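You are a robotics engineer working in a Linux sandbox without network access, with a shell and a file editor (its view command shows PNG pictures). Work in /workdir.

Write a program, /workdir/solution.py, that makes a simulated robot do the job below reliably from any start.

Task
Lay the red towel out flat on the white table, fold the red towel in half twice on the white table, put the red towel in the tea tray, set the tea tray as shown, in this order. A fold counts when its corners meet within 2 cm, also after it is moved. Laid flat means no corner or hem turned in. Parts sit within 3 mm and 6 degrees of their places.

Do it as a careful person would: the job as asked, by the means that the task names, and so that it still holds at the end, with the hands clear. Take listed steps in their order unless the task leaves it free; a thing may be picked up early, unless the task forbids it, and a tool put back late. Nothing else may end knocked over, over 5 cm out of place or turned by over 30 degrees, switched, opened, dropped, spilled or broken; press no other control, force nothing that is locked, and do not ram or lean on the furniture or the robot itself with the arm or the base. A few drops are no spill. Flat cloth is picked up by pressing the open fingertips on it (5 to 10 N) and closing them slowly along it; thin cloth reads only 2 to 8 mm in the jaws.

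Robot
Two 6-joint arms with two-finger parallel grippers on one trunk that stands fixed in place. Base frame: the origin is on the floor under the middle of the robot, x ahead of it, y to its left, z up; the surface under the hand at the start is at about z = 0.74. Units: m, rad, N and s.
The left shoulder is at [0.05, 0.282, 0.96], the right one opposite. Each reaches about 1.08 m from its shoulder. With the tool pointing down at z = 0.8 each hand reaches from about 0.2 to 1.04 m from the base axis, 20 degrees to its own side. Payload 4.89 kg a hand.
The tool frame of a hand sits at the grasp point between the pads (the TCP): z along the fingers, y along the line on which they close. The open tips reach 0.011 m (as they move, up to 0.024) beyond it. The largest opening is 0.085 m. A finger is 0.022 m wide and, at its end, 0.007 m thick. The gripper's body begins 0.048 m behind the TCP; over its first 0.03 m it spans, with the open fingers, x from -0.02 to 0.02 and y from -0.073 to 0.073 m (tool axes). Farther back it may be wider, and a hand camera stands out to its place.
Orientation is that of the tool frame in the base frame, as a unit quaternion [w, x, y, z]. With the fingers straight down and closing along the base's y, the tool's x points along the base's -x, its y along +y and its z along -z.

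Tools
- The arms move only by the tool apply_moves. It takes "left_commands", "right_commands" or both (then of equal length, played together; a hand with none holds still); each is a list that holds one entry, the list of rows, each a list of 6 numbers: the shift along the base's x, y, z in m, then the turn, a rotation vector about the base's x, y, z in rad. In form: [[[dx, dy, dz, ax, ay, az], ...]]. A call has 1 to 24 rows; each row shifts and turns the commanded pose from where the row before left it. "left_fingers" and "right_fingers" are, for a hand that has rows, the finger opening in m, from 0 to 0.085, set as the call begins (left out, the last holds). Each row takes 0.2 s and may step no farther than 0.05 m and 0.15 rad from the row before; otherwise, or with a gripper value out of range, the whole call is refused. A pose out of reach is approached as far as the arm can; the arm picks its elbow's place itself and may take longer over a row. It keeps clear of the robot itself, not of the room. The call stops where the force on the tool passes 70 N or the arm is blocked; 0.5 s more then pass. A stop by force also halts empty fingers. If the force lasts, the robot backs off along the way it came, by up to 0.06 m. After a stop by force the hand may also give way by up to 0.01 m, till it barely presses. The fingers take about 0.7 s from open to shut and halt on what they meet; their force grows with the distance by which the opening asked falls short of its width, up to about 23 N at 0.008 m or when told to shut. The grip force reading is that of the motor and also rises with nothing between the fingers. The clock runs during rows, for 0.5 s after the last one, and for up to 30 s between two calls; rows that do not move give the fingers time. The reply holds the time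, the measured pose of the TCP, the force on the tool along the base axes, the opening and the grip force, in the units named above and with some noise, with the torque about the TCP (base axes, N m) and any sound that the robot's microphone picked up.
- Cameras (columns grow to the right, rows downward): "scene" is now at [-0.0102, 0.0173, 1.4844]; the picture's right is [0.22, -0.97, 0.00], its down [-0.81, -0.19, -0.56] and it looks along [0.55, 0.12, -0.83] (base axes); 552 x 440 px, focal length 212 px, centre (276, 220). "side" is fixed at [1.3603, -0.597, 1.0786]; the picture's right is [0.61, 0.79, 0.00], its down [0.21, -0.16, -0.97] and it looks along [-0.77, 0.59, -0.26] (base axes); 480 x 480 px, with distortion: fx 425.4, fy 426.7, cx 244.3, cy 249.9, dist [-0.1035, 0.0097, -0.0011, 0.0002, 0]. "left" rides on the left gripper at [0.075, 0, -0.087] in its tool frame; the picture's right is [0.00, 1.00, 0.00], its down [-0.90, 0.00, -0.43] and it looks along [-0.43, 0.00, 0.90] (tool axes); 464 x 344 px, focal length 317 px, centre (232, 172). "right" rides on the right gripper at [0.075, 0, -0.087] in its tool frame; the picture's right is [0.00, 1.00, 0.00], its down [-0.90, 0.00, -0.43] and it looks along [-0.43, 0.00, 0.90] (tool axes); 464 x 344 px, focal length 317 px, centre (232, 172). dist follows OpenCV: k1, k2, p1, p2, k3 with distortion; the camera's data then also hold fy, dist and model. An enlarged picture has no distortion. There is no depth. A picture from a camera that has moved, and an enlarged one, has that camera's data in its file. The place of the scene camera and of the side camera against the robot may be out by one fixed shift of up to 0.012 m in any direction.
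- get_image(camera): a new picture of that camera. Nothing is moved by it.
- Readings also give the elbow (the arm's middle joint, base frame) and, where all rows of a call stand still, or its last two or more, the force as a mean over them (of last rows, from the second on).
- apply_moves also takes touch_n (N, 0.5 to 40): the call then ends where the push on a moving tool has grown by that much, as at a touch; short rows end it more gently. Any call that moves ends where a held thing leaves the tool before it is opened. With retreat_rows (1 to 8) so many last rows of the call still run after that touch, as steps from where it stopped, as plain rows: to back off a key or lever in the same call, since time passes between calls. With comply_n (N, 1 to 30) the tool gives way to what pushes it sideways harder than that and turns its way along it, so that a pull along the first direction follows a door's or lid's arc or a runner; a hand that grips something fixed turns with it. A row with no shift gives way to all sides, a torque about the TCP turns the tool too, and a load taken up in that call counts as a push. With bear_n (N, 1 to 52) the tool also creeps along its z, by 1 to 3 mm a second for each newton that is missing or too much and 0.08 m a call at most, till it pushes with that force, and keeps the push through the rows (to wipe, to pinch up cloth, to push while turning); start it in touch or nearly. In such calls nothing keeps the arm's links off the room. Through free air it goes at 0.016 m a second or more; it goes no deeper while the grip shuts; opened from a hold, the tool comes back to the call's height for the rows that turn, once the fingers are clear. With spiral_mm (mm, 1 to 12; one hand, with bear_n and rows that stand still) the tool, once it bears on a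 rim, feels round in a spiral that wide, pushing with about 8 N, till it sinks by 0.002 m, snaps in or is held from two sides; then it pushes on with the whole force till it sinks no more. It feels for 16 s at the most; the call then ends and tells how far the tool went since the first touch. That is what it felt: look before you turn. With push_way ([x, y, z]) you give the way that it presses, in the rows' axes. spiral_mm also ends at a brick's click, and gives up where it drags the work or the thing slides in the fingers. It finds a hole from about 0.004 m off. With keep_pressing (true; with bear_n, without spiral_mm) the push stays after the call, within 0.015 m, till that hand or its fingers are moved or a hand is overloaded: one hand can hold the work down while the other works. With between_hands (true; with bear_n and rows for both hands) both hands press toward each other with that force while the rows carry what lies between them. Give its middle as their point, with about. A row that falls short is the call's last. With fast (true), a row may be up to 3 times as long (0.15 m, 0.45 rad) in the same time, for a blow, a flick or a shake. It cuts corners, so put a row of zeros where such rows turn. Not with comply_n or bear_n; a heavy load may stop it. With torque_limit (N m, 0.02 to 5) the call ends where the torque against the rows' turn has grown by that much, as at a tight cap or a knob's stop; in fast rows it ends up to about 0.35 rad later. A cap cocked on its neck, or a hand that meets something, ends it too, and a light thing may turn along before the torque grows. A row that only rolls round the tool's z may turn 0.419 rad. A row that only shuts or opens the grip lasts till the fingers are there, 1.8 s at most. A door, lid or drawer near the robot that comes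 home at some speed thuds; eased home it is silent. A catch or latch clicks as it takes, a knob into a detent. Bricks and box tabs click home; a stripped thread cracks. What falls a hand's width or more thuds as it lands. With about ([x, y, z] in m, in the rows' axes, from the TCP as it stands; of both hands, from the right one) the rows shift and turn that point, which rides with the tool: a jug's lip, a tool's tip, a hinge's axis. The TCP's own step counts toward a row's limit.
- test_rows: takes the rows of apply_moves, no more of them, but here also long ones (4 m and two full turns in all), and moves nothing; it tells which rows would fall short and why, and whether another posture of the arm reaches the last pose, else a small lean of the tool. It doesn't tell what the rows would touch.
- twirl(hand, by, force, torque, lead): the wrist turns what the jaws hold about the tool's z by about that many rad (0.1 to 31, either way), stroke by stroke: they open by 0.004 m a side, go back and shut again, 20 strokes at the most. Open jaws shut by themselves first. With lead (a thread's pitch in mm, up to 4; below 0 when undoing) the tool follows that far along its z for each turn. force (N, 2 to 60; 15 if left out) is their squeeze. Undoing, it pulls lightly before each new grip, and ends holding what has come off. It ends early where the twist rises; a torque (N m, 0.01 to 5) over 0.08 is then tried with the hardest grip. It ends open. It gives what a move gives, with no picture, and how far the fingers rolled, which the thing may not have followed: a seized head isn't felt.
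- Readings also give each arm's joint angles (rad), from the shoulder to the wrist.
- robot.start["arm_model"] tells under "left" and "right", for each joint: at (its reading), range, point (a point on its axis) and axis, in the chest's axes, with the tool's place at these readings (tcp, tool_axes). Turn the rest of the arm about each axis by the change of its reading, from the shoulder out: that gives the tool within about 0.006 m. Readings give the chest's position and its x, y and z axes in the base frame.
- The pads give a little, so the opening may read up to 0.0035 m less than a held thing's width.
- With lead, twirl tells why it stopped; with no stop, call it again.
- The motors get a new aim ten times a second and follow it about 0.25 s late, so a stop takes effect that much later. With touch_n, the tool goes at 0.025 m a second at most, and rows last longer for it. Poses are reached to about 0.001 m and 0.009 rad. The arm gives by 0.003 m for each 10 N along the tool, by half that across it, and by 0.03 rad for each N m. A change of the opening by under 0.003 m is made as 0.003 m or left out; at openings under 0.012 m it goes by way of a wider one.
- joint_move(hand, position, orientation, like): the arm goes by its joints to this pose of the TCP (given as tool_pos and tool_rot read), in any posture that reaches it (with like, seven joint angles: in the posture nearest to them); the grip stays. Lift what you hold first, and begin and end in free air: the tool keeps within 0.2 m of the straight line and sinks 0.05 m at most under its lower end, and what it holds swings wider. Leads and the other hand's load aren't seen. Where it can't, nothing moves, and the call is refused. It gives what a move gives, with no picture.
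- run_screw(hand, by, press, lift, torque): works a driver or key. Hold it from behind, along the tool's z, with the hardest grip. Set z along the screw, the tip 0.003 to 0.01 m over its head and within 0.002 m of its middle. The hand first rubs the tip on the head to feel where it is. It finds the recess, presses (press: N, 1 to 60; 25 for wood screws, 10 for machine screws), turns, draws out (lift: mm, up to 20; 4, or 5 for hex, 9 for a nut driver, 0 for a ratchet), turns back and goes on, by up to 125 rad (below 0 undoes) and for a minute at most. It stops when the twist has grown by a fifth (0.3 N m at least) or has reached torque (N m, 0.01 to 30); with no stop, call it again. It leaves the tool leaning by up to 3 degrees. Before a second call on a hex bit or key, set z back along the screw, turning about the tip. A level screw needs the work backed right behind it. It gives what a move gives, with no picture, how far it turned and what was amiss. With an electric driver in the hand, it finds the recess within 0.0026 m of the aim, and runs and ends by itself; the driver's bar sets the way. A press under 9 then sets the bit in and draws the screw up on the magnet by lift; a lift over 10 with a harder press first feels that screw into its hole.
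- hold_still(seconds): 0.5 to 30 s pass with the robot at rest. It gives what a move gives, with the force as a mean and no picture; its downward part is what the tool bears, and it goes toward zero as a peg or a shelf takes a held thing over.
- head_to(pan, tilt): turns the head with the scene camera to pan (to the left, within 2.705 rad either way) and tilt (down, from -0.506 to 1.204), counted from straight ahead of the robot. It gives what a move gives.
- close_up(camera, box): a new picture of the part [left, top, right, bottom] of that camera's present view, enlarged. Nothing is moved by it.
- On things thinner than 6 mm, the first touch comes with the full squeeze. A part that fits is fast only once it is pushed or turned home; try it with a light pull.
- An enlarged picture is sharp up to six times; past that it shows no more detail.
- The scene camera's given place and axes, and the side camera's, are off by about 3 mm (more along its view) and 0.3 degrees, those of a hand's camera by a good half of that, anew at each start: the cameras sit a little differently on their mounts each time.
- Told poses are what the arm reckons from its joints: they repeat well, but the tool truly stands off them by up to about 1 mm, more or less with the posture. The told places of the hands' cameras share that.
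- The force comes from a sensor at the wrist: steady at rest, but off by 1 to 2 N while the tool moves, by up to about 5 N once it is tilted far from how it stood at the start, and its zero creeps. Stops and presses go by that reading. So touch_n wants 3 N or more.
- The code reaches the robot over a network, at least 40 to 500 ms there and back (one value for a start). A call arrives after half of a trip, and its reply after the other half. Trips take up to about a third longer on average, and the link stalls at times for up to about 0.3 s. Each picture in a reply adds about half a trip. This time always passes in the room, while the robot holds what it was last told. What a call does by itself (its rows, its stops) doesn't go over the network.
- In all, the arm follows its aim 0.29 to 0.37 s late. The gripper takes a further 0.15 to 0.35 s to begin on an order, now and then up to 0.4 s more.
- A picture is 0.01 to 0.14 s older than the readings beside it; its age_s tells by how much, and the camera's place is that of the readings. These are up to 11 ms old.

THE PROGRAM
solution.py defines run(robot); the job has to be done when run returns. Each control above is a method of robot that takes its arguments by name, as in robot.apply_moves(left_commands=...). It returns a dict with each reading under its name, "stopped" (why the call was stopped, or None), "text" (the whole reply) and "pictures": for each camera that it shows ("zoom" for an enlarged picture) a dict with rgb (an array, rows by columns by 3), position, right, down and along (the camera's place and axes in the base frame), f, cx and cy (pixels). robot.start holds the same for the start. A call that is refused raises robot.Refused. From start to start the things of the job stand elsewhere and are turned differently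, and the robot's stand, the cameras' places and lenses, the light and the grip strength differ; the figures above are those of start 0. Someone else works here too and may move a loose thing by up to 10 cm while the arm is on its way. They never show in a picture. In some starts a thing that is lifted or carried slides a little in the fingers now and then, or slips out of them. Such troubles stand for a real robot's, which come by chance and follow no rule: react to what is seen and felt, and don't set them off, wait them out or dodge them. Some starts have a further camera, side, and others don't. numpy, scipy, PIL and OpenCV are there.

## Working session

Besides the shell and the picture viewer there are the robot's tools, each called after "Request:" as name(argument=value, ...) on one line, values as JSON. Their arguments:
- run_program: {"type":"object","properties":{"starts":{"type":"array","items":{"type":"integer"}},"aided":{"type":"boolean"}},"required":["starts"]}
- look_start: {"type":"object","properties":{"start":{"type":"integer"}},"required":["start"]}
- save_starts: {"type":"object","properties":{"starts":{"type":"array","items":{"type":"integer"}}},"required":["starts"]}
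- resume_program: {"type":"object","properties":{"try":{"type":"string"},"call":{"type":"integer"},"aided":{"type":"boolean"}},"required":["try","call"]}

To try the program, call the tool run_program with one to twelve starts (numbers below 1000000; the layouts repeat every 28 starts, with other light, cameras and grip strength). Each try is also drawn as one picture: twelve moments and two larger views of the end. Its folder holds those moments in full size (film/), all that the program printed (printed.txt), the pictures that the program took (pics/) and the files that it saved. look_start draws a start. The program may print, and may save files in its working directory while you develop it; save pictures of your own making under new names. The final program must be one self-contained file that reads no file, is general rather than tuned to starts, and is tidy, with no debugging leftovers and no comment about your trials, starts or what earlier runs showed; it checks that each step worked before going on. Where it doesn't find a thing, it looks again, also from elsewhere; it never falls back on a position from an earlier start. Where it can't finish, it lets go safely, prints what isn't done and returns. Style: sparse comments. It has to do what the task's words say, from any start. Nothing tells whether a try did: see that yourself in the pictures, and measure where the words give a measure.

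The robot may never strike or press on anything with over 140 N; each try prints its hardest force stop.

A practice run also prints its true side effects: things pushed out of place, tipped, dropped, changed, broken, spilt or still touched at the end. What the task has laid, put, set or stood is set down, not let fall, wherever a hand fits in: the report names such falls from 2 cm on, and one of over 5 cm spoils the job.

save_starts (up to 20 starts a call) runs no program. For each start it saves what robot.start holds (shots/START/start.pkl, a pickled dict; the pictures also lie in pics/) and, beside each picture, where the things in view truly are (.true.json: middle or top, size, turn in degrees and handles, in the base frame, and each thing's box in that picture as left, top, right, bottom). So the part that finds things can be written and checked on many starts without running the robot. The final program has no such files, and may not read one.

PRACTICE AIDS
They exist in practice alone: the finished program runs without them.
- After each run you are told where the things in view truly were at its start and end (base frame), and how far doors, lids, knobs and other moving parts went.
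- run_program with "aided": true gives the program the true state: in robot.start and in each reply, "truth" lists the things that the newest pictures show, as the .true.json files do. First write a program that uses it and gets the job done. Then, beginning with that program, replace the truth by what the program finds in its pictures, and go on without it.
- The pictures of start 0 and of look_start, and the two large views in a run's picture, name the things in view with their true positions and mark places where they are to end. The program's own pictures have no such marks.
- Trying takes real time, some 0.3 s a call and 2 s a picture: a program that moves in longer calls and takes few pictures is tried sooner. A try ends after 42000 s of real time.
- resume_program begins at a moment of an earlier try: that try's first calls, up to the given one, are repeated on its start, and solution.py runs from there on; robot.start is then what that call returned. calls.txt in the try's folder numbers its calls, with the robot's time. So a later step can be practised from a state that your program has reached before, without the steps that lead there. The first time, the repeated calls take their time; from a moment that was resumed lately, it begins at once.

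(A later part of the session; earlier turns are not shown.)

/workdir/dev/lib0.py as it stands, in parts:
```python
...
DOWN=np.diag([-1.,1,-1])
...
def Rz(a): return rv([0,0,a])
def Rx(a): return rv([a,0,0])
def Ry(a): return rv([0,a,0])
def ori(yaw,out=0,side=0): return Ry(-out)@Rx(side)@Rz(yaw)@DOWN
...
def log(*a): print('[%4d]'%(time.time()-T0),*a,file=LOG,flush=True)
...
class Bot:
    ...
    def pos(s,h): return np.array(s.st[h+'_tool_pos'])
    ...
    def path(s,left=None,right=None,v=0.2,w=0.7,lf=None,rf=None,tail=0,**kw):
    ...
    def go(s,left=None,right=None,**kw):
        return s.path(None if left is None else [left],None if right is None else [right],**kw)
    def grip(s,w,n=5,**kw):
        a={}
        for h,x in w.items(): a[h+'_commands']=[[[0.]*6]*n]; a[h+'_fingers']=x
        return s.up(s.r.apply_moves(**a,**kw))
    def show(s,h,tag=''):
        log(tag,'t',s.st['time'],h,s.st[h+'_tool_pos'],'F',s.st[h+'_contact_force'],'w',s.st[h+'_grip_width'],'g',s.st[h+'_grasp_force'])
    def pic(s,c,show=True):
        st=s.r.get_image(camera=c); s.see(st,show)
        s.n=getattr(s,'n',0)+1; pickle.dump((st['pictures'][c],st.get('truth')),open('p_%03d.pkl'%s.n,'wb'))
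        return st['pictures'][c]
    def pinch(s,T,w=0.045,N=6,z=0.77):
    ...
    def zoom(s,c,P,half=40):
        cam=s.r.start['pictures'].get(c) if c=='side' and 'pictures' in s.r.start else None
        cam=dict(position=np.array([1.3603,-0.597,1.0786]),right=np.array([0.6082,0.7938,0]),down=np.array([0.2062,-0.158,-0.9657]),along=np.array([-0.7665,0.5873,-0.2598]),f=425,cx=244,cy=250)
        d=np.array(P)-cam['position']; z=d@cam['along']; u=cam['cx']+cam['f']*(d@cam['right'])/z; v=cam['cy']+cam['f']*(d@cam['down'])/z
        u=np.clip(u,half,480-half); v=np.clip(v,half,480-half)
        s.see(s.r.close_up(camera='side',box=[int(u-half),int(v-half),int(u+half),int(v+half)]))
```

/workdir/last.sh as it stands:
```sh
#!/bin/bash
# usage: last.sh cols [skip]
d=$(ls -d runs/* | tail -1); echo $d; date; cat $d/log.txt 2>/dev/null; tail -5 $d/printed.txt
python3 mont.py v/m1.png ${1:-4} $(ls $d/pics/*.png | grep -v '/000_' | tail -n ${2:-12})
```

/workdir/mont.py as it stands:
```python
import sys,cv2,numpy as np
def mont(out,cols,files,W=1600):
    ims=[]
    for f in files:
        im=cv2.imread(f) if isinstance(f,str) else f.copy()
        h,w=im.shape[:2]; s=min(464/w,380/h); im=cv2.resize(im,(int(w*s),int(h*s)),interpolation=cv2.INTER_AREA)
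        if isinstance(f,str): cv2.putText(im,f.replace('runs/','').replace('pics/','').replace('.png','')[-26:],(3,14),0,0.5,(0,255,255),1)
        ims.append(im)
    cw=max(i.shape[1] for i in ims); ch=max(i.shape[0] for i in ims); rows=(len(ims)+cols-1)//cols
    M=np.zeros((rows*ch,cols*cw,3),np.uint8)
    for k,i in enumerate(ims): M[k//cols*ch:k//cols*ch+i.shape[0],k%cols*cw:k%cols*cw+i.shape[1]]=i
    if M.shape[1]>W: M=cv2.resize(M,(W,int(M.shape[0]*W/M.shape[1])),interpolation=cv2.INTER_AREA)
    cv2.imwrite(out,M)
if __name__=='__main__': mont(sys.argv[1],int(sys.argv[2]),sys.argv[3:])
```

View /workdir/v/m1.png

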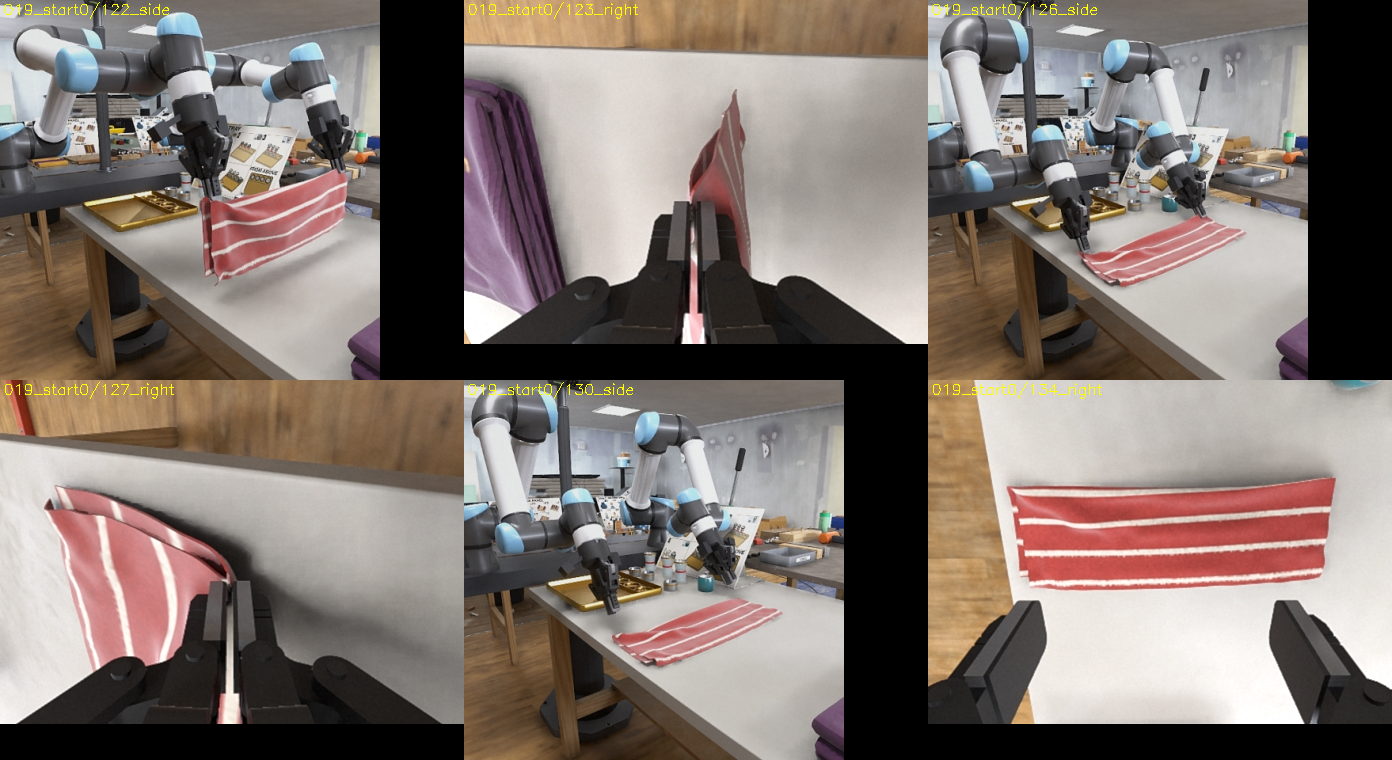

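```bash
cd /workdir && tail -1 runs/019_start0/calls.txt && cat > dev/e9.py <<'E'
def run(robot):
    b=Bot(robot); b.pic('right')
    c=[0.812,-0.029]
    b.go(right=([*c,0.86],ori(0)),rf=0.05,v=0.25)
    b.pinch({'right':(c,ori(0))},w=0.05,N=8,z=0.772)
    b.go(right=[*c,0.82],v=0.1); b.pic('side'); b.pic('right')
    b.path(right=[([*c,0.98],ori(0)),([0.85,-0.08,1.02],ori(0.4,0.2)),([0.93,-0.12,1.02],ori(1.57,0.35))],v=0.12,w=0.5,tail=3)
    b.show('right');b.pic('side');b.pic('right')
    def P(L,**kw): b.path(right=[([x,-0.12,z],ori(1.57,t)) for x,z,t in L],**kw)
    P([(0.89,0.97,0.4),(0.80,0.88,0.5),(0.72,0.81,0.6),(0.66,0.779,0.6)],v=0.12)
    b.show('right');b.pic('side');b.pic('right')
    b.grip({'right':0.022},3)
    P([(0.63,0.82,0.6)],v=0.1)
    b.zoom('side',[0.76,-0.12,0.75],80)
    b.go(right=([0.72,-0.12,1.0],ori(0,-0.1)),rf=0.085); b.pic('right')
E
cat dev/lib0.py dev/e9.py > solution.py
```

```text
101 165.8 s get_image
```

Request:
resume_program(try="019_start0", call=101, aided=true)

```text
start 0: the program ran to its end; ended at 201 s after 21 calls; force stops 0; side effects: none; picture: runs/020_start0/film.png
truly, at the start (base frame, m): red towel middle [0.93, -0.049, 0.768], its own corners [[0.955, -0.044, 0.741], [1.036, -0.049, 0.741], [0.87, -0.022, 0.755], [0.772, -0.105, 0.743]], 17% lying open; white table top [0.87, 0.085, 0.74], turned 0.0 degrees; tea tray top [0.395, -0.138, 0.744], turned 0.0 degrees; glass holder middle [0.287, 0.107, 0.755], turned 26.0 degrees; gold-rimmed tea glass middle [0.281, 0.184, 0.78], turned -85.0 degrees; glass holder middle [0.367, 0.111, 0.755], turned -7.0 degrees; gold-rimmed tea glass middle [0.378, 0.196, 0.78], turned -30.0 degrees; glass holder middle [0.515, 0.098, 0.755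], turned 3.0 degrees; gold-rimmed tea glass middle [0.469, 0.184, 0.78], turned 67.0 degrees; sugar shaker middle [0.591, 0.19, 0.772], turned -4.0 degrees; tea tray leaflet middle [0.44, 0.344, 0.873], turned 0.0 degrees; tea tray middle [0.395, -0.095, 0.752], turned 0.0 degrees; upholstery button middle [0.52, 0.5, 0.806], turned 90.0 degrees; button press lever middle [0.375, 0.582, 1.125], turned to -0.0 degrees (shut 0.0, open 80.0); upholstery button middle [0.52, 0.545, 0.806], turned 90.0 degrees; button press ram middle [0.36, 0.55, 0.896], slid to 0.0 (shut 0.0, open 0.042)
truly, at the end (base frame, m): red towel middle [0.798, -0.144, 0.751], its own corners [[0.882, -0.063, 0.743], [0.859, -0.181, 0.746], [0.925, -0.228, 0.749], [0.891, -0.071, 0.747]], 28% lying open; white table top [0.87, 0.085, 0.74], turned 0.0 degrees; tea tray top [0.395, -0.138, 0.744], turned 0.0 degrees; glass holder middle [0.287, 0.107, 0.755], turned 26.0 degrees; gold-rimmed tea glass middle [0.281, 0.184, 0.78], turned -85.0 degrees; glass holder middle [0.367, 0.111, 0.755], turned -7.0 degrees; gold-rimmed tea glass middle [0.378, 0.196, 0.78], turned -30.0 degrees; glass holder middle [0.515, 0.098, 0.755], turned 3.0 degrees; gold-rimmed tea glass middle [0.469, 0.184, 0.78], turned 67.0 degrees; sugar shaker middle [0.591, 0.19, 0.772], turned -4.0 degrees; tea tray leaflet middle [0.435, 0.357, 0.873], turned 2.0 degrees; button press lever middle [0.375, 0.582, 1.125], turned to -0.0 degrees (shut 0.0, open 80.0); upholstery button middle [0.52, 0.5, 0.806], turned 90.0 degrees; tea tray middle [0.395, -0.095, 0.752], turned 0.0 degrees; hex nut middle [0.64, 0.543, 0.809], turned 90.0 degrees; hex nut middle [0.686, 0.545, 0.809], turned 92.0 degrees
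truly, parts that move: button press lever turns from 0 (shut) to 80 (open) degrees: -0 at the start, -0 to -0 on the way, -0 at the end; button press ram slides from 0 (shut) to 42 (open) mm: 0 at the start, 0 to 0 on the way, 0 at the end
```

```bash
cd /workdir && ./last.sh 4 8 | cut -c1-130 | uniq -f2
```

```text
runs/020_start0
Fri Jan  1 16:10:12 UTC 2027
[ 105]    towel [[0.881, 0.202, 0.741], [0.885, 0.193, 0.741], [0.879, -0.263, 0.747], [0.897, -0.251, 0.745]] 0.757 0.52 {}
[ 113] bear t 171.4 right [0.8132, -0.0288, 0.7626] F [-0.4, -0.2, 9.1] w 0.0508 g 1.0
[ 143] shut t 177.8 right [0.8137, -0.0282, 0.7659] F [0.4, 0.1, 8.2] w 0.0044 g 4.7
[ 149] again t 179.0 right [0.8137, -0.0282, 0.7659] F [0.2, 0.2, 8.0] w 0.0044 g 3.7
[ 159]    towel [[0.894, 0.166, 0.741], [0.881, 0.182, 0.746], [0.877, -0.252, 0.748], [0.9, -0.225, 0.745]] 0.807 0.46 {}
[ 194]  t 188.6 right [0.9304, -0.1199, 1.0203] F [-0.7, -1.1, 0.0] w 0.002 g 22.8
[ 195]    towel [[0.953, -0.068, 0.783], [0.876, -0.174, 0.742], [0.945, -0.194, 0.741], [0.974, -0.075, 0.784]] 1.011 0.12 {}
[ 197]    towel [[0.954, -0.068, 0.783], [0.876, -0.174, 0.742], [0.945, -0.194, 0.741], [0.975, -0.075, 0.784]] 1.011 0.12 {}
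[ 218]  t 193.3 right [0.6599, -0.1201, 0.779] F [0.6, -1.0, 0.8] w 0.002 g 22.6
[ 220]    towel [[0.882, -0.063, 0.743], [0.859, -0.181, 0.746], [0.925, -0.228, 0.749], [0.891, -0.071, 0.747]] 0.79 0.28 {}
```

View /workdir/v/m1.png

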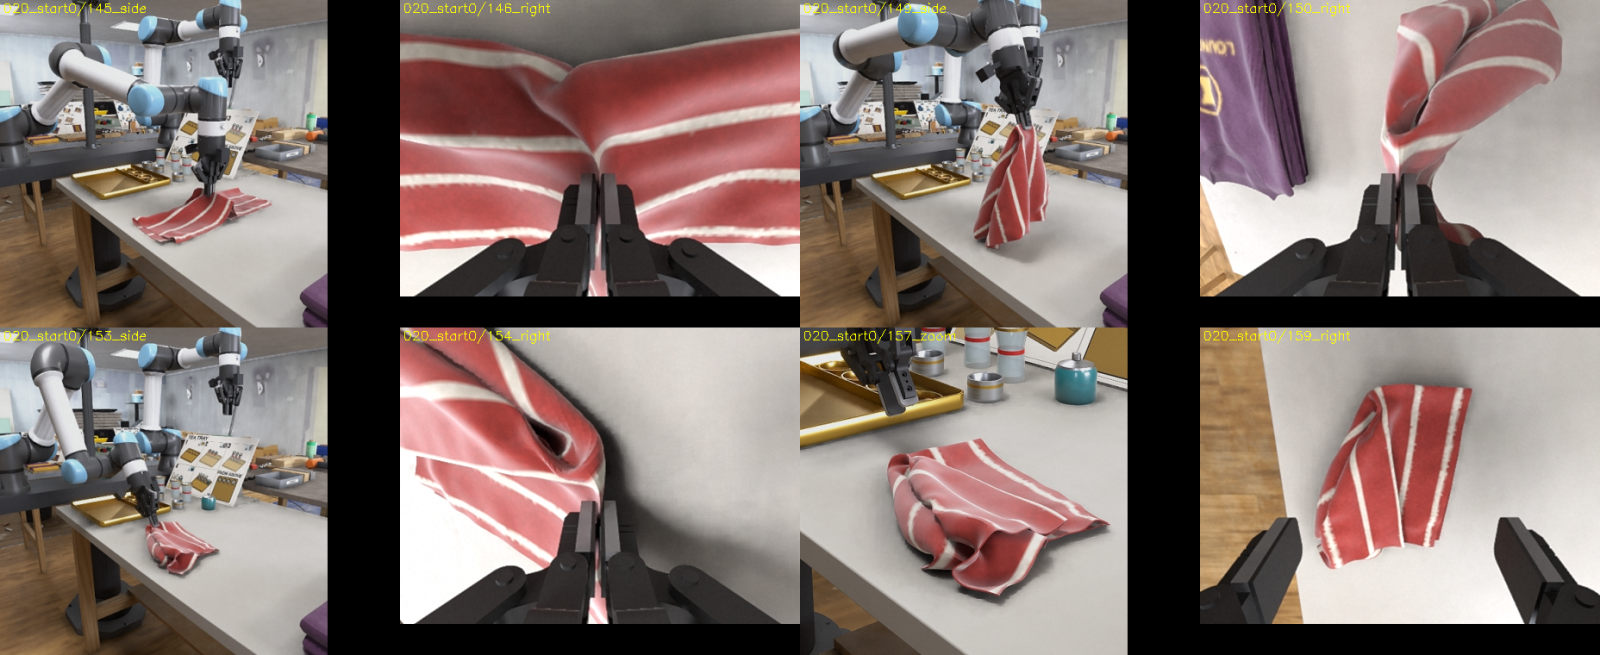

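```bash
cd /workdir && cat > dev/e10.py <<'E'
def run(robot):
    b=Bot(robot); b.pic('right')
    for T,w,N in [({'right':([0.872,-0.17],ori(1.57,-0.05)),'left':([0.880,0.10],ori(0))},{'right':0.06,'left':0.05},8)]:
        b.path(**{h:[([*p,0.85],R),[*p,0.772]] for h,(p,R) in T.items()},lf=w['left'],rf=w['right'],v=0.25)
        b.grip(w,5,bear_n=N)
        for h in T: b.show(h,'bear')
        b.zoom('side',[0.88,-0.17,0.76],35);b.zoom('side',[0.88,0.1,0.76],28)
        b.grip({h:0.0 for h in T},4,bear_n=N)
        for h in T: b.show(h,'shut')
        b.zoom('side',[0.88,-0.17,0.76],35);b.zoom('side',[0.88,0.1,0.76],28)
        b.go(**{h:b.pos(h)+[-0.01,0,0.05] for h in T},v=0.08)
        for h in T: b.show(h,'up')
        b.zoom('side',[0.88,-0.17,0.78],45);b.zoom('side',[0.88,0.1,0.78],36)
E
cat dev/lib0.py dev/e10.py > solution.py
```

```text
(no output)
```

Request:
resume_program(try="019_start0", call=101, aided=true)

```text
start 0: the program ran to its end; ended at 181 s after 11 calls; force stops 0; side effects: tt towel is still touched; picture: runs/021_start0/film.png
truly, at the start (base frame, m): red towel middle [0.93, -0.049, 0.768], its own corners [[0.955, -0.044, 0.741], [1.036, -0.049, 0.741], [0.87, -0.022, 0.755], [0.772, -0.105, 0.743]], 17% lying open; white table top [0.87, 0.085, 0.74], turned 0.0 degrees; tea tray top [0.395, -0.138, 0.744], turned 0.0 degrees; glass holder middle [0.287, 0.107, 0.755], turned 26.0 degrees; gold-rimmed tea glass middle [0.281, 0.184, 0.78], turned -85.0 degrees; glass holder middle [0.367, 0.111, 0.755], turned -7.0 degrees; gold-rimmed tea glass middle [0.378, 0.196, 0.78], turned -30.0 degrees; glass holder middle [0.515, 0.098, 0.755], turned 3.0 degrees; gold-rimmed tea glass middle [0.469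, 0.184, 0.78], turned 67.0 degrees; sugar shaker middle [0.591, 0.19, 0.772], turned -4.0 degrees; tea tray leaflet middle [0.44, 0.344, 0.873], turned 0.0 degrees; tea tray middle [0.395, -0.095, 0.752], turned 0.0 degrees; upholstery button middle [0.52, 0.5, 0.806], turned 90.0 degrees; button press lever middle [0.375, 0.582, 1.125], turned to -0.0 degrees (shut 0.0, open 80.0); upholstery button middle [0.52, 0.545, 0.806], turned 90.0 degrees; button press ram middle [0.36, 0.55, 0.896], slid to 0.0 (shut 0.0, open 0.042)
truly, at the end (base frame, m): red towel middle [0.828, -0.034, 0.76], its own corners [[0.895, 0.152, 0.741], [0.893, 0.177, 0.745], [0.906, -0.228, 0.782], [0.903, -0.211, 0.789]], 40% lying open; white table top [0.87, 0.085, 0.74], turned 0.0 degrees; tea tray top [0.395, -0.138, 0.744], turned 0.0 degrees; glass holder middle [0.287, 0.107, 0.755], turned 26.0 degrees; gold-rimmed tea glass middle [0.281, 0.184, 0.78], turned -85.0 degrees; glass holder middle [0.367, 0.111, 0.755], turned -7.0 degrees; gold-rimmed tea glass middle [0.378, 0.196, 0.78], turned -30.0 degrees; glass holder middle [0.515, 0.098, 0.755], turned 3.0 degrees; gold-rimmed tea glass middle [0.469, 0.184, 0.78], turned 67.0 degrees; sugar shaker middle [0.591, 0.19, 0.772], turned -4.0 degrees
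truly, parts that move: button press lever turns from 0 (shut) to 80 (open) degrees: -0 at the start, -0 to -0 on the way, -0 at the end; button press ram slides from 0 (shut) to 42 (open) mm: 0 at the start, 0 to 0 on the way, 0 at the end
```

```bash
cd /workdir && ./last.sh 3 6 | cut -c1-130 | uniq -f2
```

```text
runs/021_start0
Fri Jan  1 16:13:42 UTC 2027
[   0]    towel [[0.881, 0.202, 0.741], [0.885, 0.193, 0.741], [0.879, -0.263, 0.747], [0.897, -0.251, 0.745]] 0.757 0.52 {}
[   8] bear t 171.6 right [0.8735, -0.1695, 0.7601] F [1.6, -0.9, 7.7] w 0.062 g 3.0
[   8] bear t 171.6 left [0.8799, 0.1001, 0.7634] F [-2.1, 0.2, 8.2] w 0.0508 g 0.5
[  10]    towel [[0.881, 0.202, 0.741], [0.885, 0.193, 0.741], [0.879, -0.263, 0.747], [0.897, -0.251, 0.745]] 0.757 0.52 {}
[  44] shut t 178.5 right [0.873, -0.168, 0.7658] F [-0.1, 2.3, 8.5] w 0.004 g 22.7
[  44] shut t 178.5 left [0.8805, 0.0997, 0.767] F [1.6, -1.6, 8.0] w 0.0028 g 5.3
[  46]    towel [[0.897, 0.176, 0.743], [0.895, 0.171, 0.741], [0.908, -0.242, 0.741], [0.912, -0.217, 0.743]] 0.771 0.44 {}
[  56]   OFF left [-0.001  0.    -0.005] 0.7667040055078103
[  56]   OFF right [-0.001 -0.001 -0.005] 0.7476286296980545
[  56] up t 180.6 right [0.8617, -0.169, 0.8107] F [-0.3, 2.1, 0.1] w 0.0036 g 22.6
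[  56] up t 180.6 left [0.8696, 0.0999, 0.8117] F [0.1, -3.1, -0.4] w 0.0028 g 5.4
[  57]    towel [[0.895, 0.152, 0.741], [0.893, 0.177, 0.745], [0.906, -0.228, 0.781], [0.903, -0.211, 0.789]] 0.816 0.4 {}
[  59]    towel [[0.895, 0.152, 0.741], [0.893, 0.177, 0.745], [0.906, -0.228, 0.782], [0.903, -0.211, 0.789]] 0.816 0.4 {}
```

View /workdir/v/m1.png

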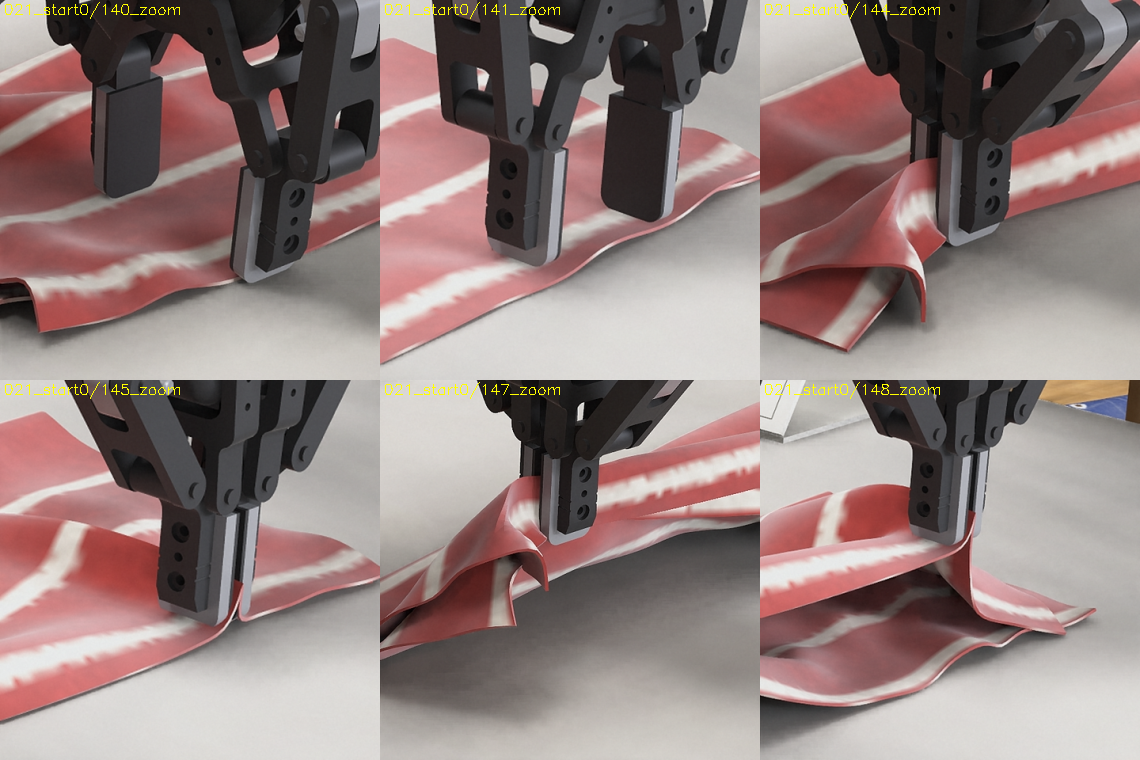

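```bash
cd /workdir && cat > dev/e10.py <<'E'
def run(robot):
    b=Bot(robot); b.pic('right'); h='right'
    def span(tag):
        b.zoom('side',[0.88,-0.03,0.77],35); log(tag,'top',round(b.c(0)[1]-b.c(3)[1],3),'low',round(b.c(1)[1]-b.c(2)[1],3),'w',b.st['right_grip_width'],b.st['right_grasp_force'],b.st['time'])
    for w,N in [(0.075,5),(0.05,20),(0.05,3)]:
        b.path(right=[([0.868,-0.03,0.82],ori(0)),[0.868,-0.03,0.768]],rf=w,v=0.25)
        b.grip({h:w},5,bear_n=N); log('TRY',w,N)
        b.grip({h:0.0},4,bear_n=N); span('shut')
        b.go(right=b.pos(h)+[0,0,0.03],v=0.08); span('up')
        b.go(right=b.pos(h)-[0,0,0.024],v=0.08)
        b.grip({h:0.0},3,bear_n=5);b.grip({h:w},5,bear_n=5); span('open')
E
cat dev/lib0.py dev/e10.py > solution.py
```

```text
(no output)
```

Request:
resume_program(try="019_start0", call=101, aided=true)

```text
start 0: the program ran to its end; ended at 211 s after 31 calls; force stops 0; side effects: tt towel is still touched; picture: runs/022_start0/film.png
truly, at the start (base frame, m): red towel middle [0.93, -0.049, 0.768], its own corners [[0.955, -0.044, 0.741], [1.036, -0.049, 0.741], [0.87, -0.022, 0.755], [0.772, -0.105, 0.743]], 17% lying open; white table top [0.87, 0.085, 0.74], turned 0.0 degrees; tea tray top [0.395, -0.138, 0.744], turned 0.0 degrees; glass holder middle [0.287, 0.107, 0.755], turned 26.0 degrees; gold-rimmed tea glass middle [0.281, 0.184, 0.78], turned -85.0 degrees; glass holder middle [0.367, 0.111, 0.755], turned -7.0 degrees; gold-rimmed tea glass middle [0.378, 0.196, 0.78], turned -30.0 degrees; glass holder middle [0.515, 0.098, 0.755], turned 3.0 degrees; gold-rimmed tea glass middle [0.469, 0.184, 0.78], turned 67.0 degrees; sugar shaker middle [0.591, 0.19, 0.772],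 turned -4.0 degrees; tea tray leaflet middle [0.44, 0.344, 0.873], turned 0.0 degrees; tea tray middle [0.395, -0.095, 0.752], turned 0.0 degrees; upholstery button middle [0.52, 0.5, 0.806], turned 90.0 degrees; button press lever middle [0.375, 0.582, 1.125], turned to -0.0 degrees (shut 0.0, open 80.0); upholstery button middle [0.52, 0.545, 0.806], turned 90.0 degrees; button press ram middle [0.36, 0.55, 0.896], slid to 0.0 (shut 0.0, open 0.042)
truly, at the end (base frame, m): red towel middle [0.832, -0.034, 0.746], its own corners [[0.922, 0.15, 0.742], [0.918, 0.146, 0.741], [0.9, -0.233, 0.747], [0.919, -0.215, 0.746]], 45% lying open; white table top [0.87, 0.085, 0.74], turned 0.0 degrees; tea tray top [0.395, -0.138, 0.744], turned 0.0 degrees; glass holder middle [0.287, 0.107, 0.755], turned 26.0 degrees; gold-rimmed tea glass middle [0.281, 0.184, 0.78], turned -85.0 degrees; glass holder middle [0.367, 0.111, 0.755], turned -7.0 degrees; gold-rimmed tea glass middle [0.378, 0.196, 0.78], turned -30.0 degrees; glass holder middle [0.515, 0.098, 0.755], turned 3.0 degrees; gold-rimmed tea glass middle [0.469, 0.184, 0.78], turned 67.0 degrees; sugar shaker middle [0.591, 0.19, 0.772], turned -4.0 degrees; tea tray leaflet middle [0.435, 0.357, 0.873], turned 2.0 degrees; button press lever middle [0.375, 0.582, 1.125], turned to -0.0 degrees (shut 0.0, open 80.0); upholstery button middle [0.52, 0.5, 0.806], turned 90.0 degrees; upholstery button middle [0.52, 0.545, 0.806], turned 90.0 degrees; button press ram middle [0.36, 0.55, 0.896], slid to 0.0 (shut 0.0, open 0.042); fixings tray middle [0.66, 0.57, 0.82], turned 90.0 degrees
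truly, parts that move: button press lever turns from 0 (shut) to 80 (open) degrees: -0 at the start, -0 to -0 on the way, -0 at the end; button press ram slides from 0 (shut) to 42 (open) mm: 0 at the start, 0 to 0 on the way, 0 at the end
```

```bash
cd /workdir && ./last.sh 3 9 | grep -v towel | cut -c1-130 | uniq -f2
```

```text
runs/022_start0
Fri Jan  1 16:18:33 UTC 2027
[   5] TRY 0.075 5
[  24] shut top 0.379 low 0.39 w 0.0036 22.5 175.0
[  32] up top 0.37 low 0.382 w 0.0036 23.1 176.4
[  55] open top 0.377 low 0.391 w 0.0756 0.4 182.2
[  68] TRY 0.05 20
[  91] shut top 0.366 low 0.378 w 0.0036 22.8 190.3
[  97]   OFF right [-0.002  0.    -0.013] 0.7894277700585892
[  98] up top 0.366 low 0.379 w 0.0036 23.2 191.8
[ 105]   OFF right [0.001 0.    0.007] 0.7866728891336243
[ 122] open top 0.366 low 0.378 w 0.0508 0.1 197.3
[ 131] TRY 0.05 3
[ 145] shut top 0.368 low 0.38 w 0.0036 22.6 204.0
[ 154] up top 0.366 low 0.379 w 0.0036 22.6 205.5
[ 177] open top 0.365 low 0.379 w 0.0508 0.7 210.9
```

View /workdir/v/m1.png

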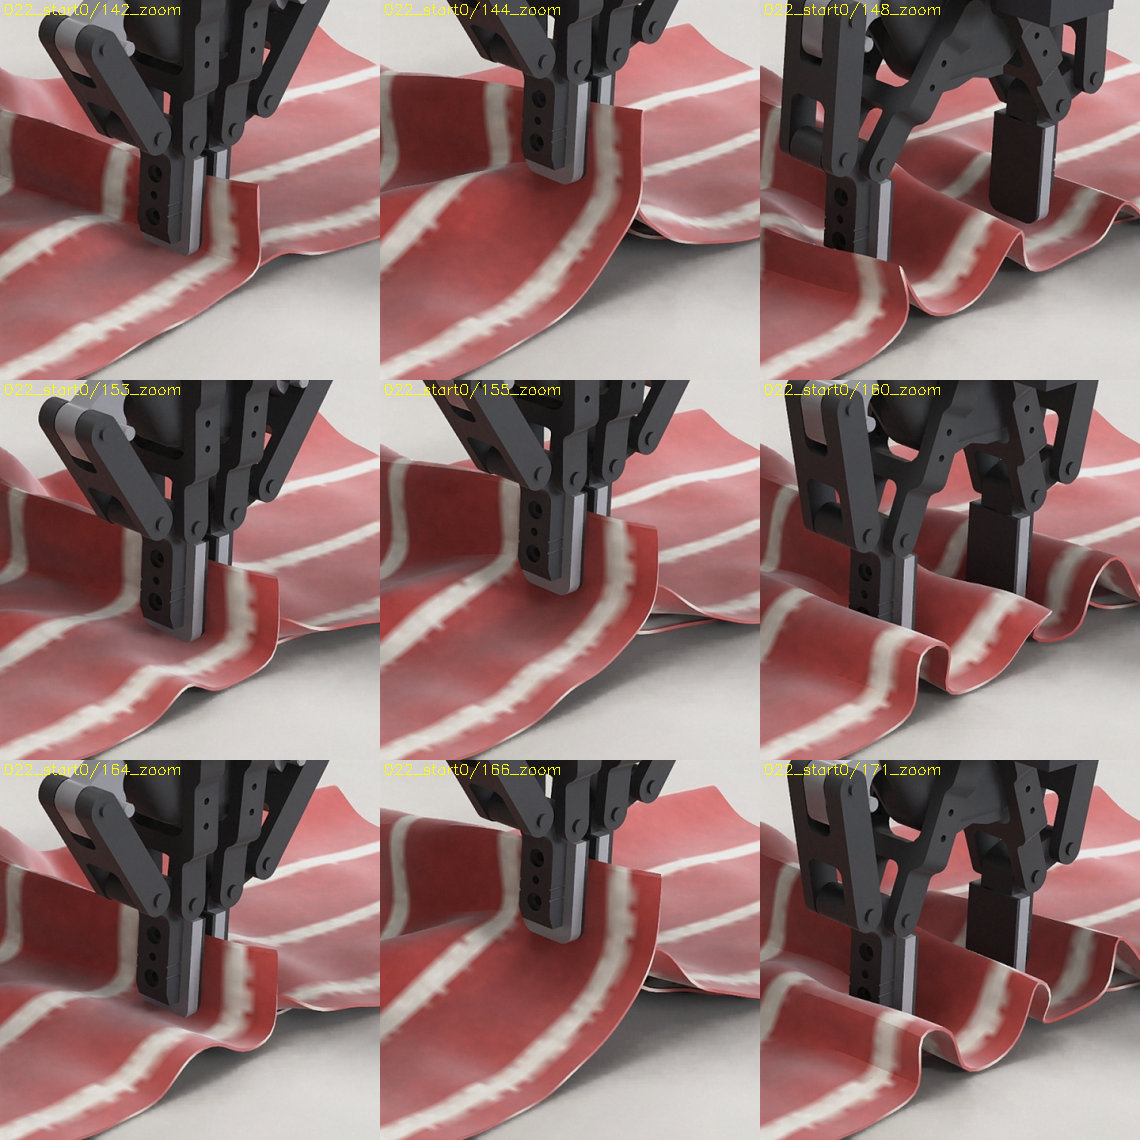

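```bash
cd /workdir && cat > dev/e9.py <<'E'
def run(robot):
    b=Bot(robot); b.pic('right'); h='right'
    c=[0.815,-0.029]; w=0.08; N=5
    b.path(right=[([*c,0.82],ori(0)),[*c,0.766]],rf=w,v=0.25)
    b.grip({h:w},5,bear_n=N)
    b.grip({h:0.0},4,bear_n=N); b.show(h); b.pic('right')
    b.path(right=[([*c,0.96],ori(0)),([0.85,-0.08,0.99],ori(0.4,0.2)),([0.93,-0.12,0.99],ori(1.57,0.35))],v=0.12,w=0.5,tail=3)
    b.show('right');b.zoom('side',[0.93,-0.12,0.87],130);b.pic('right')
    def P(L,**kw): b.path(right=[([x,-0.12,z],ori(1.57,t)) for x,z,t in L],**kw)
    P([(0.89,0.95,0.4),(0.80,0.87,0.5),(0.72,0.805,0.6),(0.67,0.779,0.6)],v=0.12)
    b.show('right');b.zoom('side',[0.76,-0.12,0.75],80);b.pic('right')
    b.grip({'right':0.022},3)
    P([(0.64,0.82,0.6)],v=0.1)
    b.zoom('side',[0.76,-0.12,0.75],80)
    b.go(right=([0.72,-0.12,1.0],ori(0,-0.1)),rf=0.085); b.pic('right')
E
cat dev/lib0.py dev/e9.py > solution.py
```

```text
(no output)
```

Request:
resume_program(try="019_start0", call=101, aided=true)

```text
start 0: the program ran to its end; ended at 197 s after 17 calls; force stops 0; side effects: none; picture: runs/023_start0/film.png
truly, at the start (base frame, m): red towel middle [0.93, -0.049, 0.768], its own corners [[0.955, -0.044, 0.741], [1.036, -0.049, 0.741], [0.87, -0.022, 0.755], [0.772, -0.105, 0.743]], 17% lying open; white table top [0.87, 0.085, 0.74], turned 0.0 degrees; tea tray top [0.395, -0.138, 0.744], turned 0.0 degrees; glass holder middle [0.287, 0.107, 0.755], turned 26.0 degrees; gold-rimmed tea glass middle [0.281, 0.184, 0.78], turned -85.0 degrees; glass holder middle [0.367, 0.111, 0.755], turned -7.0 degrees; gold-rimmed tea glass middle [0.378, 0.196, 0.78], turned -30.0 degrees; glass holder middle [0.515, 0.098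, 0.755], turned 3.0 degrees; gold-rimmed tea glass middle [0.469, 0.184, 0.78], turned 67.0 degrees; sugar shaker middle [0.591, 0.19, 0.772], turned -4.0 degrees; tea tray leaflet middle [0.44, 0.344, 0.873], turned 0.0 degrees; tea tray middle [0.395, -0.095, 0.752], turned 0.0 degrees; upholstery button middle [0.52, 0.5, 0.806], turned 90.0 degrees; button press lever middle [0.375, 0.582, 1.125], turned to -0.0 degrees (shut 0.0, open 80.0); upholstery button middle [0.52, 0.545, 0.806], turned 90.0 degrees; button press ram middle [0.36, 0.55, 0.896], slid to 0.0 (shut 0.0, open 0.042)
truly, at the end (base frame, m): red towel middle [0.77, -0.127, 0.748], its own corners [[0.873, -0.063, 0.741], [0.879, -0.075, 0.742], [0.908, -0.094, 0.741], [0.883, -0.051, 0.744]], 28% lying open; white table top [0.87, 0.085, 0.74], turned 0.0 degrees; tea tray top [0.395, -0.138, 0.744], turned 0.0 degrees; glass holder middle [0.287, 0.107, 0.755], turned 26.0 degrees; gold-rimmed tea glass middle [0.281, 0.184, 0.78], turned -85.0 degrees; glass holder middle [0.367, 0.111, 0.755], turned -7.0 degrees; gold-rimmed tea glass middle [0.378, 0.196, 0.78], turned -30.0 degrees; glass holder middle [0.515, 0.098, 0.755], turned 3.0 degrees; gold-rimmed tea glass middle [0.469, 0.184, 0.78], turned 67.0 degrees; sugar shaker middle [0.591, 0.19, 0.772], turned -4.0 degrees; tea tray leaflet middle [0.435, 0.357, 0.873], turned 2.0 degrees; button press lever middle [0.375, 0.582, 1.125], turned to -0.0 degrees (shut 0.0, open 80.0); upholstery button middle [0.52, 0.5, 0.806], turned 90.0 degrees; tea tray middle [0.395, -0.095, 0.752], turned 0.0 degrees; upholstery button middle [0.52, 0.545, 0.806], turned 90.0 degrees; button press ram middle [0.36, 0.55, 0.896], slid to 0.0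 (shut 0.0, open 0.042)
truly, parts that move: button press lever turns from 0 (shut) to 80 (open) degrees: -0 at the start, -0 to -0 on the way, -0 at the end; button press ram slides from 0 (shut) to 42 (open) mm: 0 at the start, 0 to 0 on the way, 0 at the end
```

```bash
cd /workdir && ./last.sh 4 7 | cut -c1-130 | uniq -f2
```

```text
runs/023_start0
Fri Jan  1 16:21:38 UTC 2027
[   0]    towel [[0.881, 0.202, 0.741], [0.885, 0.193, 0.741], [0.879, -0.263, 0.747], [0.897, -0.251, 0.745]] 0.757 0.52 {}
[  34]  t 176.8 right [0.8155, -0.0285, 0.7661] F [1.3, 0.9, 5.0] w 0.0036 g 5.5
[  35]    towel [[0.887, 0.165, 0.742], [0.889, 0.161, 0.741], [0.877, -0.234, 0.748], [0.897, -0.219, 0.744]] 0.778 0.44 {}
[  73]  t 184.5 right [0.9298, -0.1203, 0.9864] F [-0.4, -1.0, 0.2] w 0.0036 g 5.5
[  75]    towel [[0.923, -0.065, 0.765], [0.929, -0.074, 0.765], [0.937, -0.087, 0.741], [0.964, -0.073, 0.762]] 0.99 0.09 {}
[  77]    towel [[0.925, -0.064, 0.765], [0.93, -0.073, 0.765], [0.937, -0.087, 0.741], [0.965, -0.073, 0.762]] 0.99 0.09 {}
[ 100]  t 189.2 right [0.6698, -0.1201, 0.7791] F [0.3, -1.4, 1.1] w 0.0036 g 5.5
[ 102]    towel [[0.873, -0.063, 0.741], [0.879, -0.075, 0.742], [0.908, -0.094, 0.741], [0.883, -0.052, 0.744]] 0.783 0.26 {}
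[ 118]    towel [[0.873, -0.063, 0.741], [0.879, -0.075, 0.742], [0.908, -0.094, 0.741], [0.883, -0.051, 0.744]] 0.772 0.28 {}
```

View /workdir/v/m1.png

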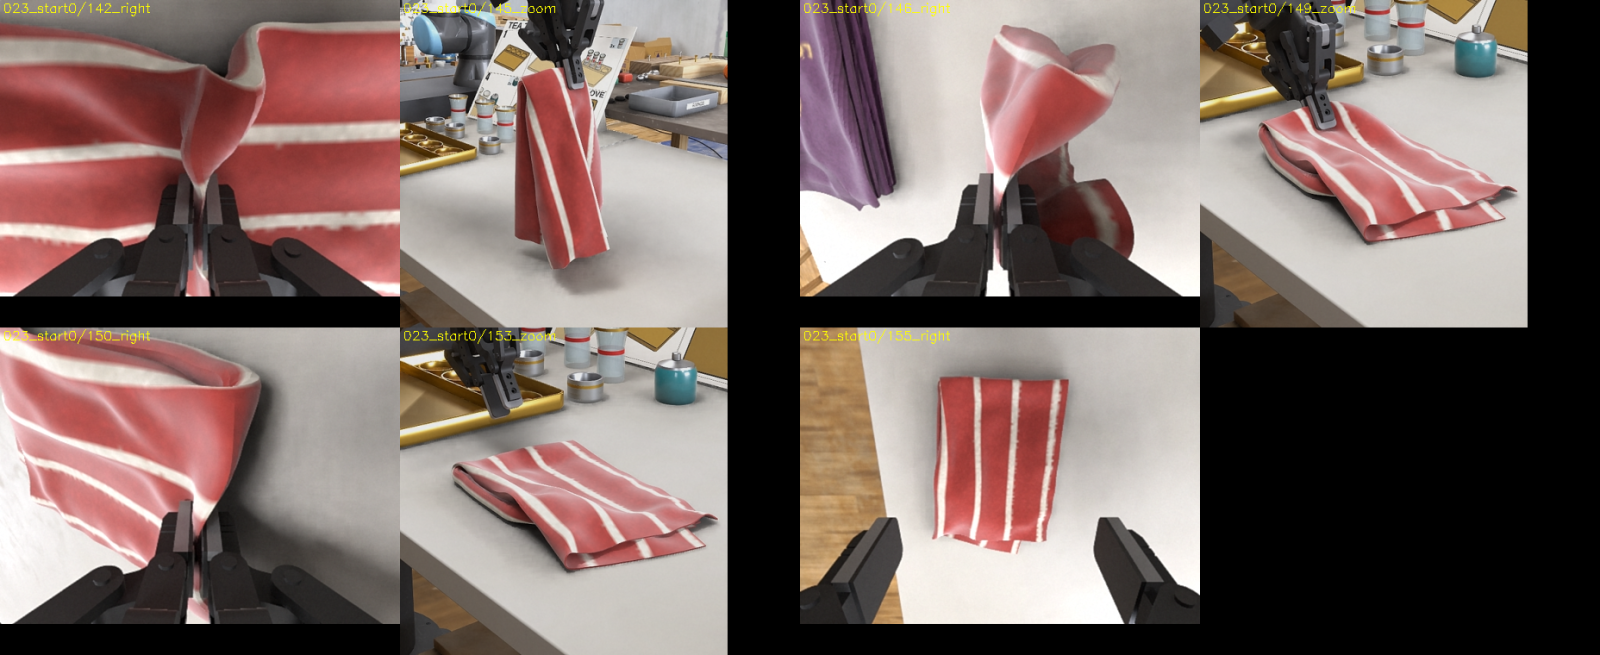

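```bash
cd /workdir && cat > dev/e11.py <<'E'
def run(robot):
    b=Bot(robot); b.pic('right'); H=('left','right')
    w=0.08; N=5; half=0.054; la=0.16
    def pair(c,z,ang,t,ll=la,lr=la,half=half):
        # ang: direction from right hand to left hand; t: lean across the ridge
        Q=Rz(ang-np.pi/2)@Ry(-t); u=Q@[0,1,0]; c=np.array([*c,z])
        return {'left':(c+half*u,Q@Rx(-ll)@Rz(-np.pi/2)@DOWN),'right':(c-half*u,Q@Rx(lr)@Rz(np.pi/2)@DOWN)}
    def P(L,**kw): 
        L=[pair(*a) for a in L]; return b.path(**{h:[a[h] for a in L] for h in H},**kw)
    c=[0.814,-0.029]
    b.path(right=[([0.80,-0.2,0.95],ori(1.57)),([0.85,-0.12,0.9],ori(3.0))],left=[([0.65,0.15,1.0],ori(0)),([0.72,0.05,0.9],ori(0,0.25))],rf=w,lf=w,v=0.25)
    P([(c,0.83,np.pi,0,0.25,0.03),(c,0.768,np.pi,0,0.25,0.03)])
    b.pic('side')
    b.grip({h:w for h in H},5,bear_n=N)
    b.grip({h:0.0 for h in H},4,bear_n=N); b.show('left'); b.show('right'); b.zoom('side',[0.82,-0.03,0.78],60)
    P([(c,0.96,np.pi,0,0.25,0.06),([0.84,-0.05,],0.99,2.5,0.1,0.2,0.1),([0.92,-0.08],0.99,np.pi/2,0.35)],v=0.12,w=0.5,tail=3)
    b.show('left');b.show('right');b.zoom('side',[0.92,-0.08,0.87],130)
    P([([x,-0.08],z,np.pi/2,t) for x,z,t in [(0.88,0.95,0.4),(0.79,0.87,0.5),(0.71,0.805,0.6),(0.66,0.779,0.6)]],v=0.12)
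    b.show('left');b.show('right');b.zoom('side',[0.76,-0.08,0.75],80)
    b.grip({h:0.022 for h in H},3)
    P([([0.63,-0.08],0.82,np.pi/2,0.6)],v=0.1)
    b.zoom('side',[0.76,-0.08,0.75],80)
    P([([0.65,-0.08],0.90,np.pi/2,0.0)],v=0.2); b.pic('left'); b.pic('right')
E
cat dev/lib0.py dev/e11.py > solution.py
```

```text
(no output)
```

Request:
resume_program(try="019_start0", call=101, aided=true)

```text
start 0: the program crashed; ended at 173 s after 3 calls; force stops 0; side effects: none; picture: runs/024_start0/film.png
truly, at the start (base frame, m): red towel middle [0.93, -0.049, 0.768], its own corners [[0.955, -0.044, 0.741], [1.036, -0.049, 0.741], [0.87, -0.022, 0.755], [0.772, -0.105, 0.743]], 17% lying open; white table top [0.87, 0.085, 0.74], turned 0.0 degrees; tea tray top [0.395, -0.138, 0.744], turned 0.0 degrees; glass holder middle [0.287, 0.107, 0.755], turned 26.0 degrees; gold-rimmed tea glass middle [0.281, 0.184, 0.78], turned -85.0 degrees; glass holder middle [0.367, 0.111, 0.755], turned -7.0 degrees; gold-rimmed tea glass middle [0.378, 0.196, 0.78], turned -30.0 degrees; glass holder middle [0.515, 0.098, 0.755], turned 3.0 degrees; gold-rimmed tea glass middle [0.469, 0.184, 0.78], turned 67.0 degrees; sugar shaker middle [0.591, 0.19, 0.772], turned -4.0 degrees; tea tray leaflet middle [0.44, 0.344, 0.873], turned 0.0 degrees; tea tray middle [0.395, -0.095, 0.752], turned 0.0 degrees; upholstery button middle [0.52, 0.5, 0.806], turned 90.0 degrees; button press lever middle [0.375, 0.582, 1.125], turned to -0.0 degrees (shut 0.0, open 80.0); upholstery button middle [0.52, 0.545, 0.806], turned 90.0 degrees; button press ram middle [0.36, 0.55, 0.896], slid to 0.0 (shut 0.0, open 0.042)
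truly, at the end (base frame, m): red towel middle [0.817, -0.031, 0.743], its own corners [[0.881, 0.202, 0.741], [0.885, 0.193, 0.741], [0.879, -0.263, 0.747], [0.897, -0.251, 0.745]], 52% lying open; white table top [0.87, 0.085, 0.74], turned 0.0 degrees; tea tray top [0.395, -0.138, 0.744], turned 0.0 degrees; glass holder middle [0.287, 0.107, 0.755], turned 26.0 degrees; gold-rimmed tea glass middle [0.281, 0.184, 0.78], turned -85.0 degrees; glass holder middle [0.367, 0.111, 0.755], turned -7.0 degrees; gold-rimmed tea glass middle [0.378, 0.196, 0.78], turned -30.0 degrees; glass holder middle [0.515, 0.098, 0.755], turned 3.0 degrees; gold-rimmed tea glass middle [0.469, 0.184, 0.78], turned 67.0 degrees; sugar shaker middle [0.591, 0.19, 0.772], turned -4.0 degrees; tea tray middle [0.395, -0.095, 0.752], turned 0.0 degrees
truly, parts that move: button press lever turns from 0 (shut) to 80 (open) degrees: -0 at the start, -0 to -0 on the way, -0 at the end; button press ram slides from 0 (shut) to 42 (open) mm: 0 at the start, 0 to 0 on the way, 0 at the end
Traceback (most recent call last):
  File "solution.py", line 110, in run
    P([(c,0.83,np.pi,0,0.25,0.03),(c,0.768,np.pi,0,0.25,0.03)])
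    ~^^^^^^^^^^^^^^^^^^^^^^^^^^^^^^^^^^^^^^^^^^^^^^^^^^^^^^^^^^
  File "solution.py", line 107, in P
    L=[pair(*a) for a in L]; return b.path(**{h:[a[h] for a in L] for h in H},**kw)
                                    ~~~~~~^^^^^^^^^^^^^^^^^^^^^^^^^^^^^^^^^^^^^^^^^
  File "solution.py", line 65, in path
    if np.linalg.norm(e)>0.04 and not kw and not st["stopped"]: raise RuntimeError('off')
                                                                ^^^^^^^^^^^^^^^^^^^^^^^^^
RuntimeError: off
```

```bash
cd /workdir && ./last.sh 4 7 | cut -c1-130 | uniq -f2
```

```text
runs/024_start0
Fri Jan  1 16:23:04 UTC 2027
[   0]    towel [[0.881, 0.202, 0.741], [0.885, 0.193, 0.741], [0.879, -0.263, 0.747], [0.897, -0.251, 0.745]] 0.757 0.52 {}
[   5]   OFF left [-0.005  0.01   0.07 ] 0.6732637763168854
                                    ~~~~~~^^^^^^^^^^^^^^^^^^^^^^^^^^^^^^^^^^^^^^^^^
  File "solution.py", line 65, in path
    if np.linalg.norm(e)>0.04 and not kw and not st["stopped"]: raise RuntimeError('off')
                                                                ^^^^^^^^^^^^^^^^^^^^^^^^^
```

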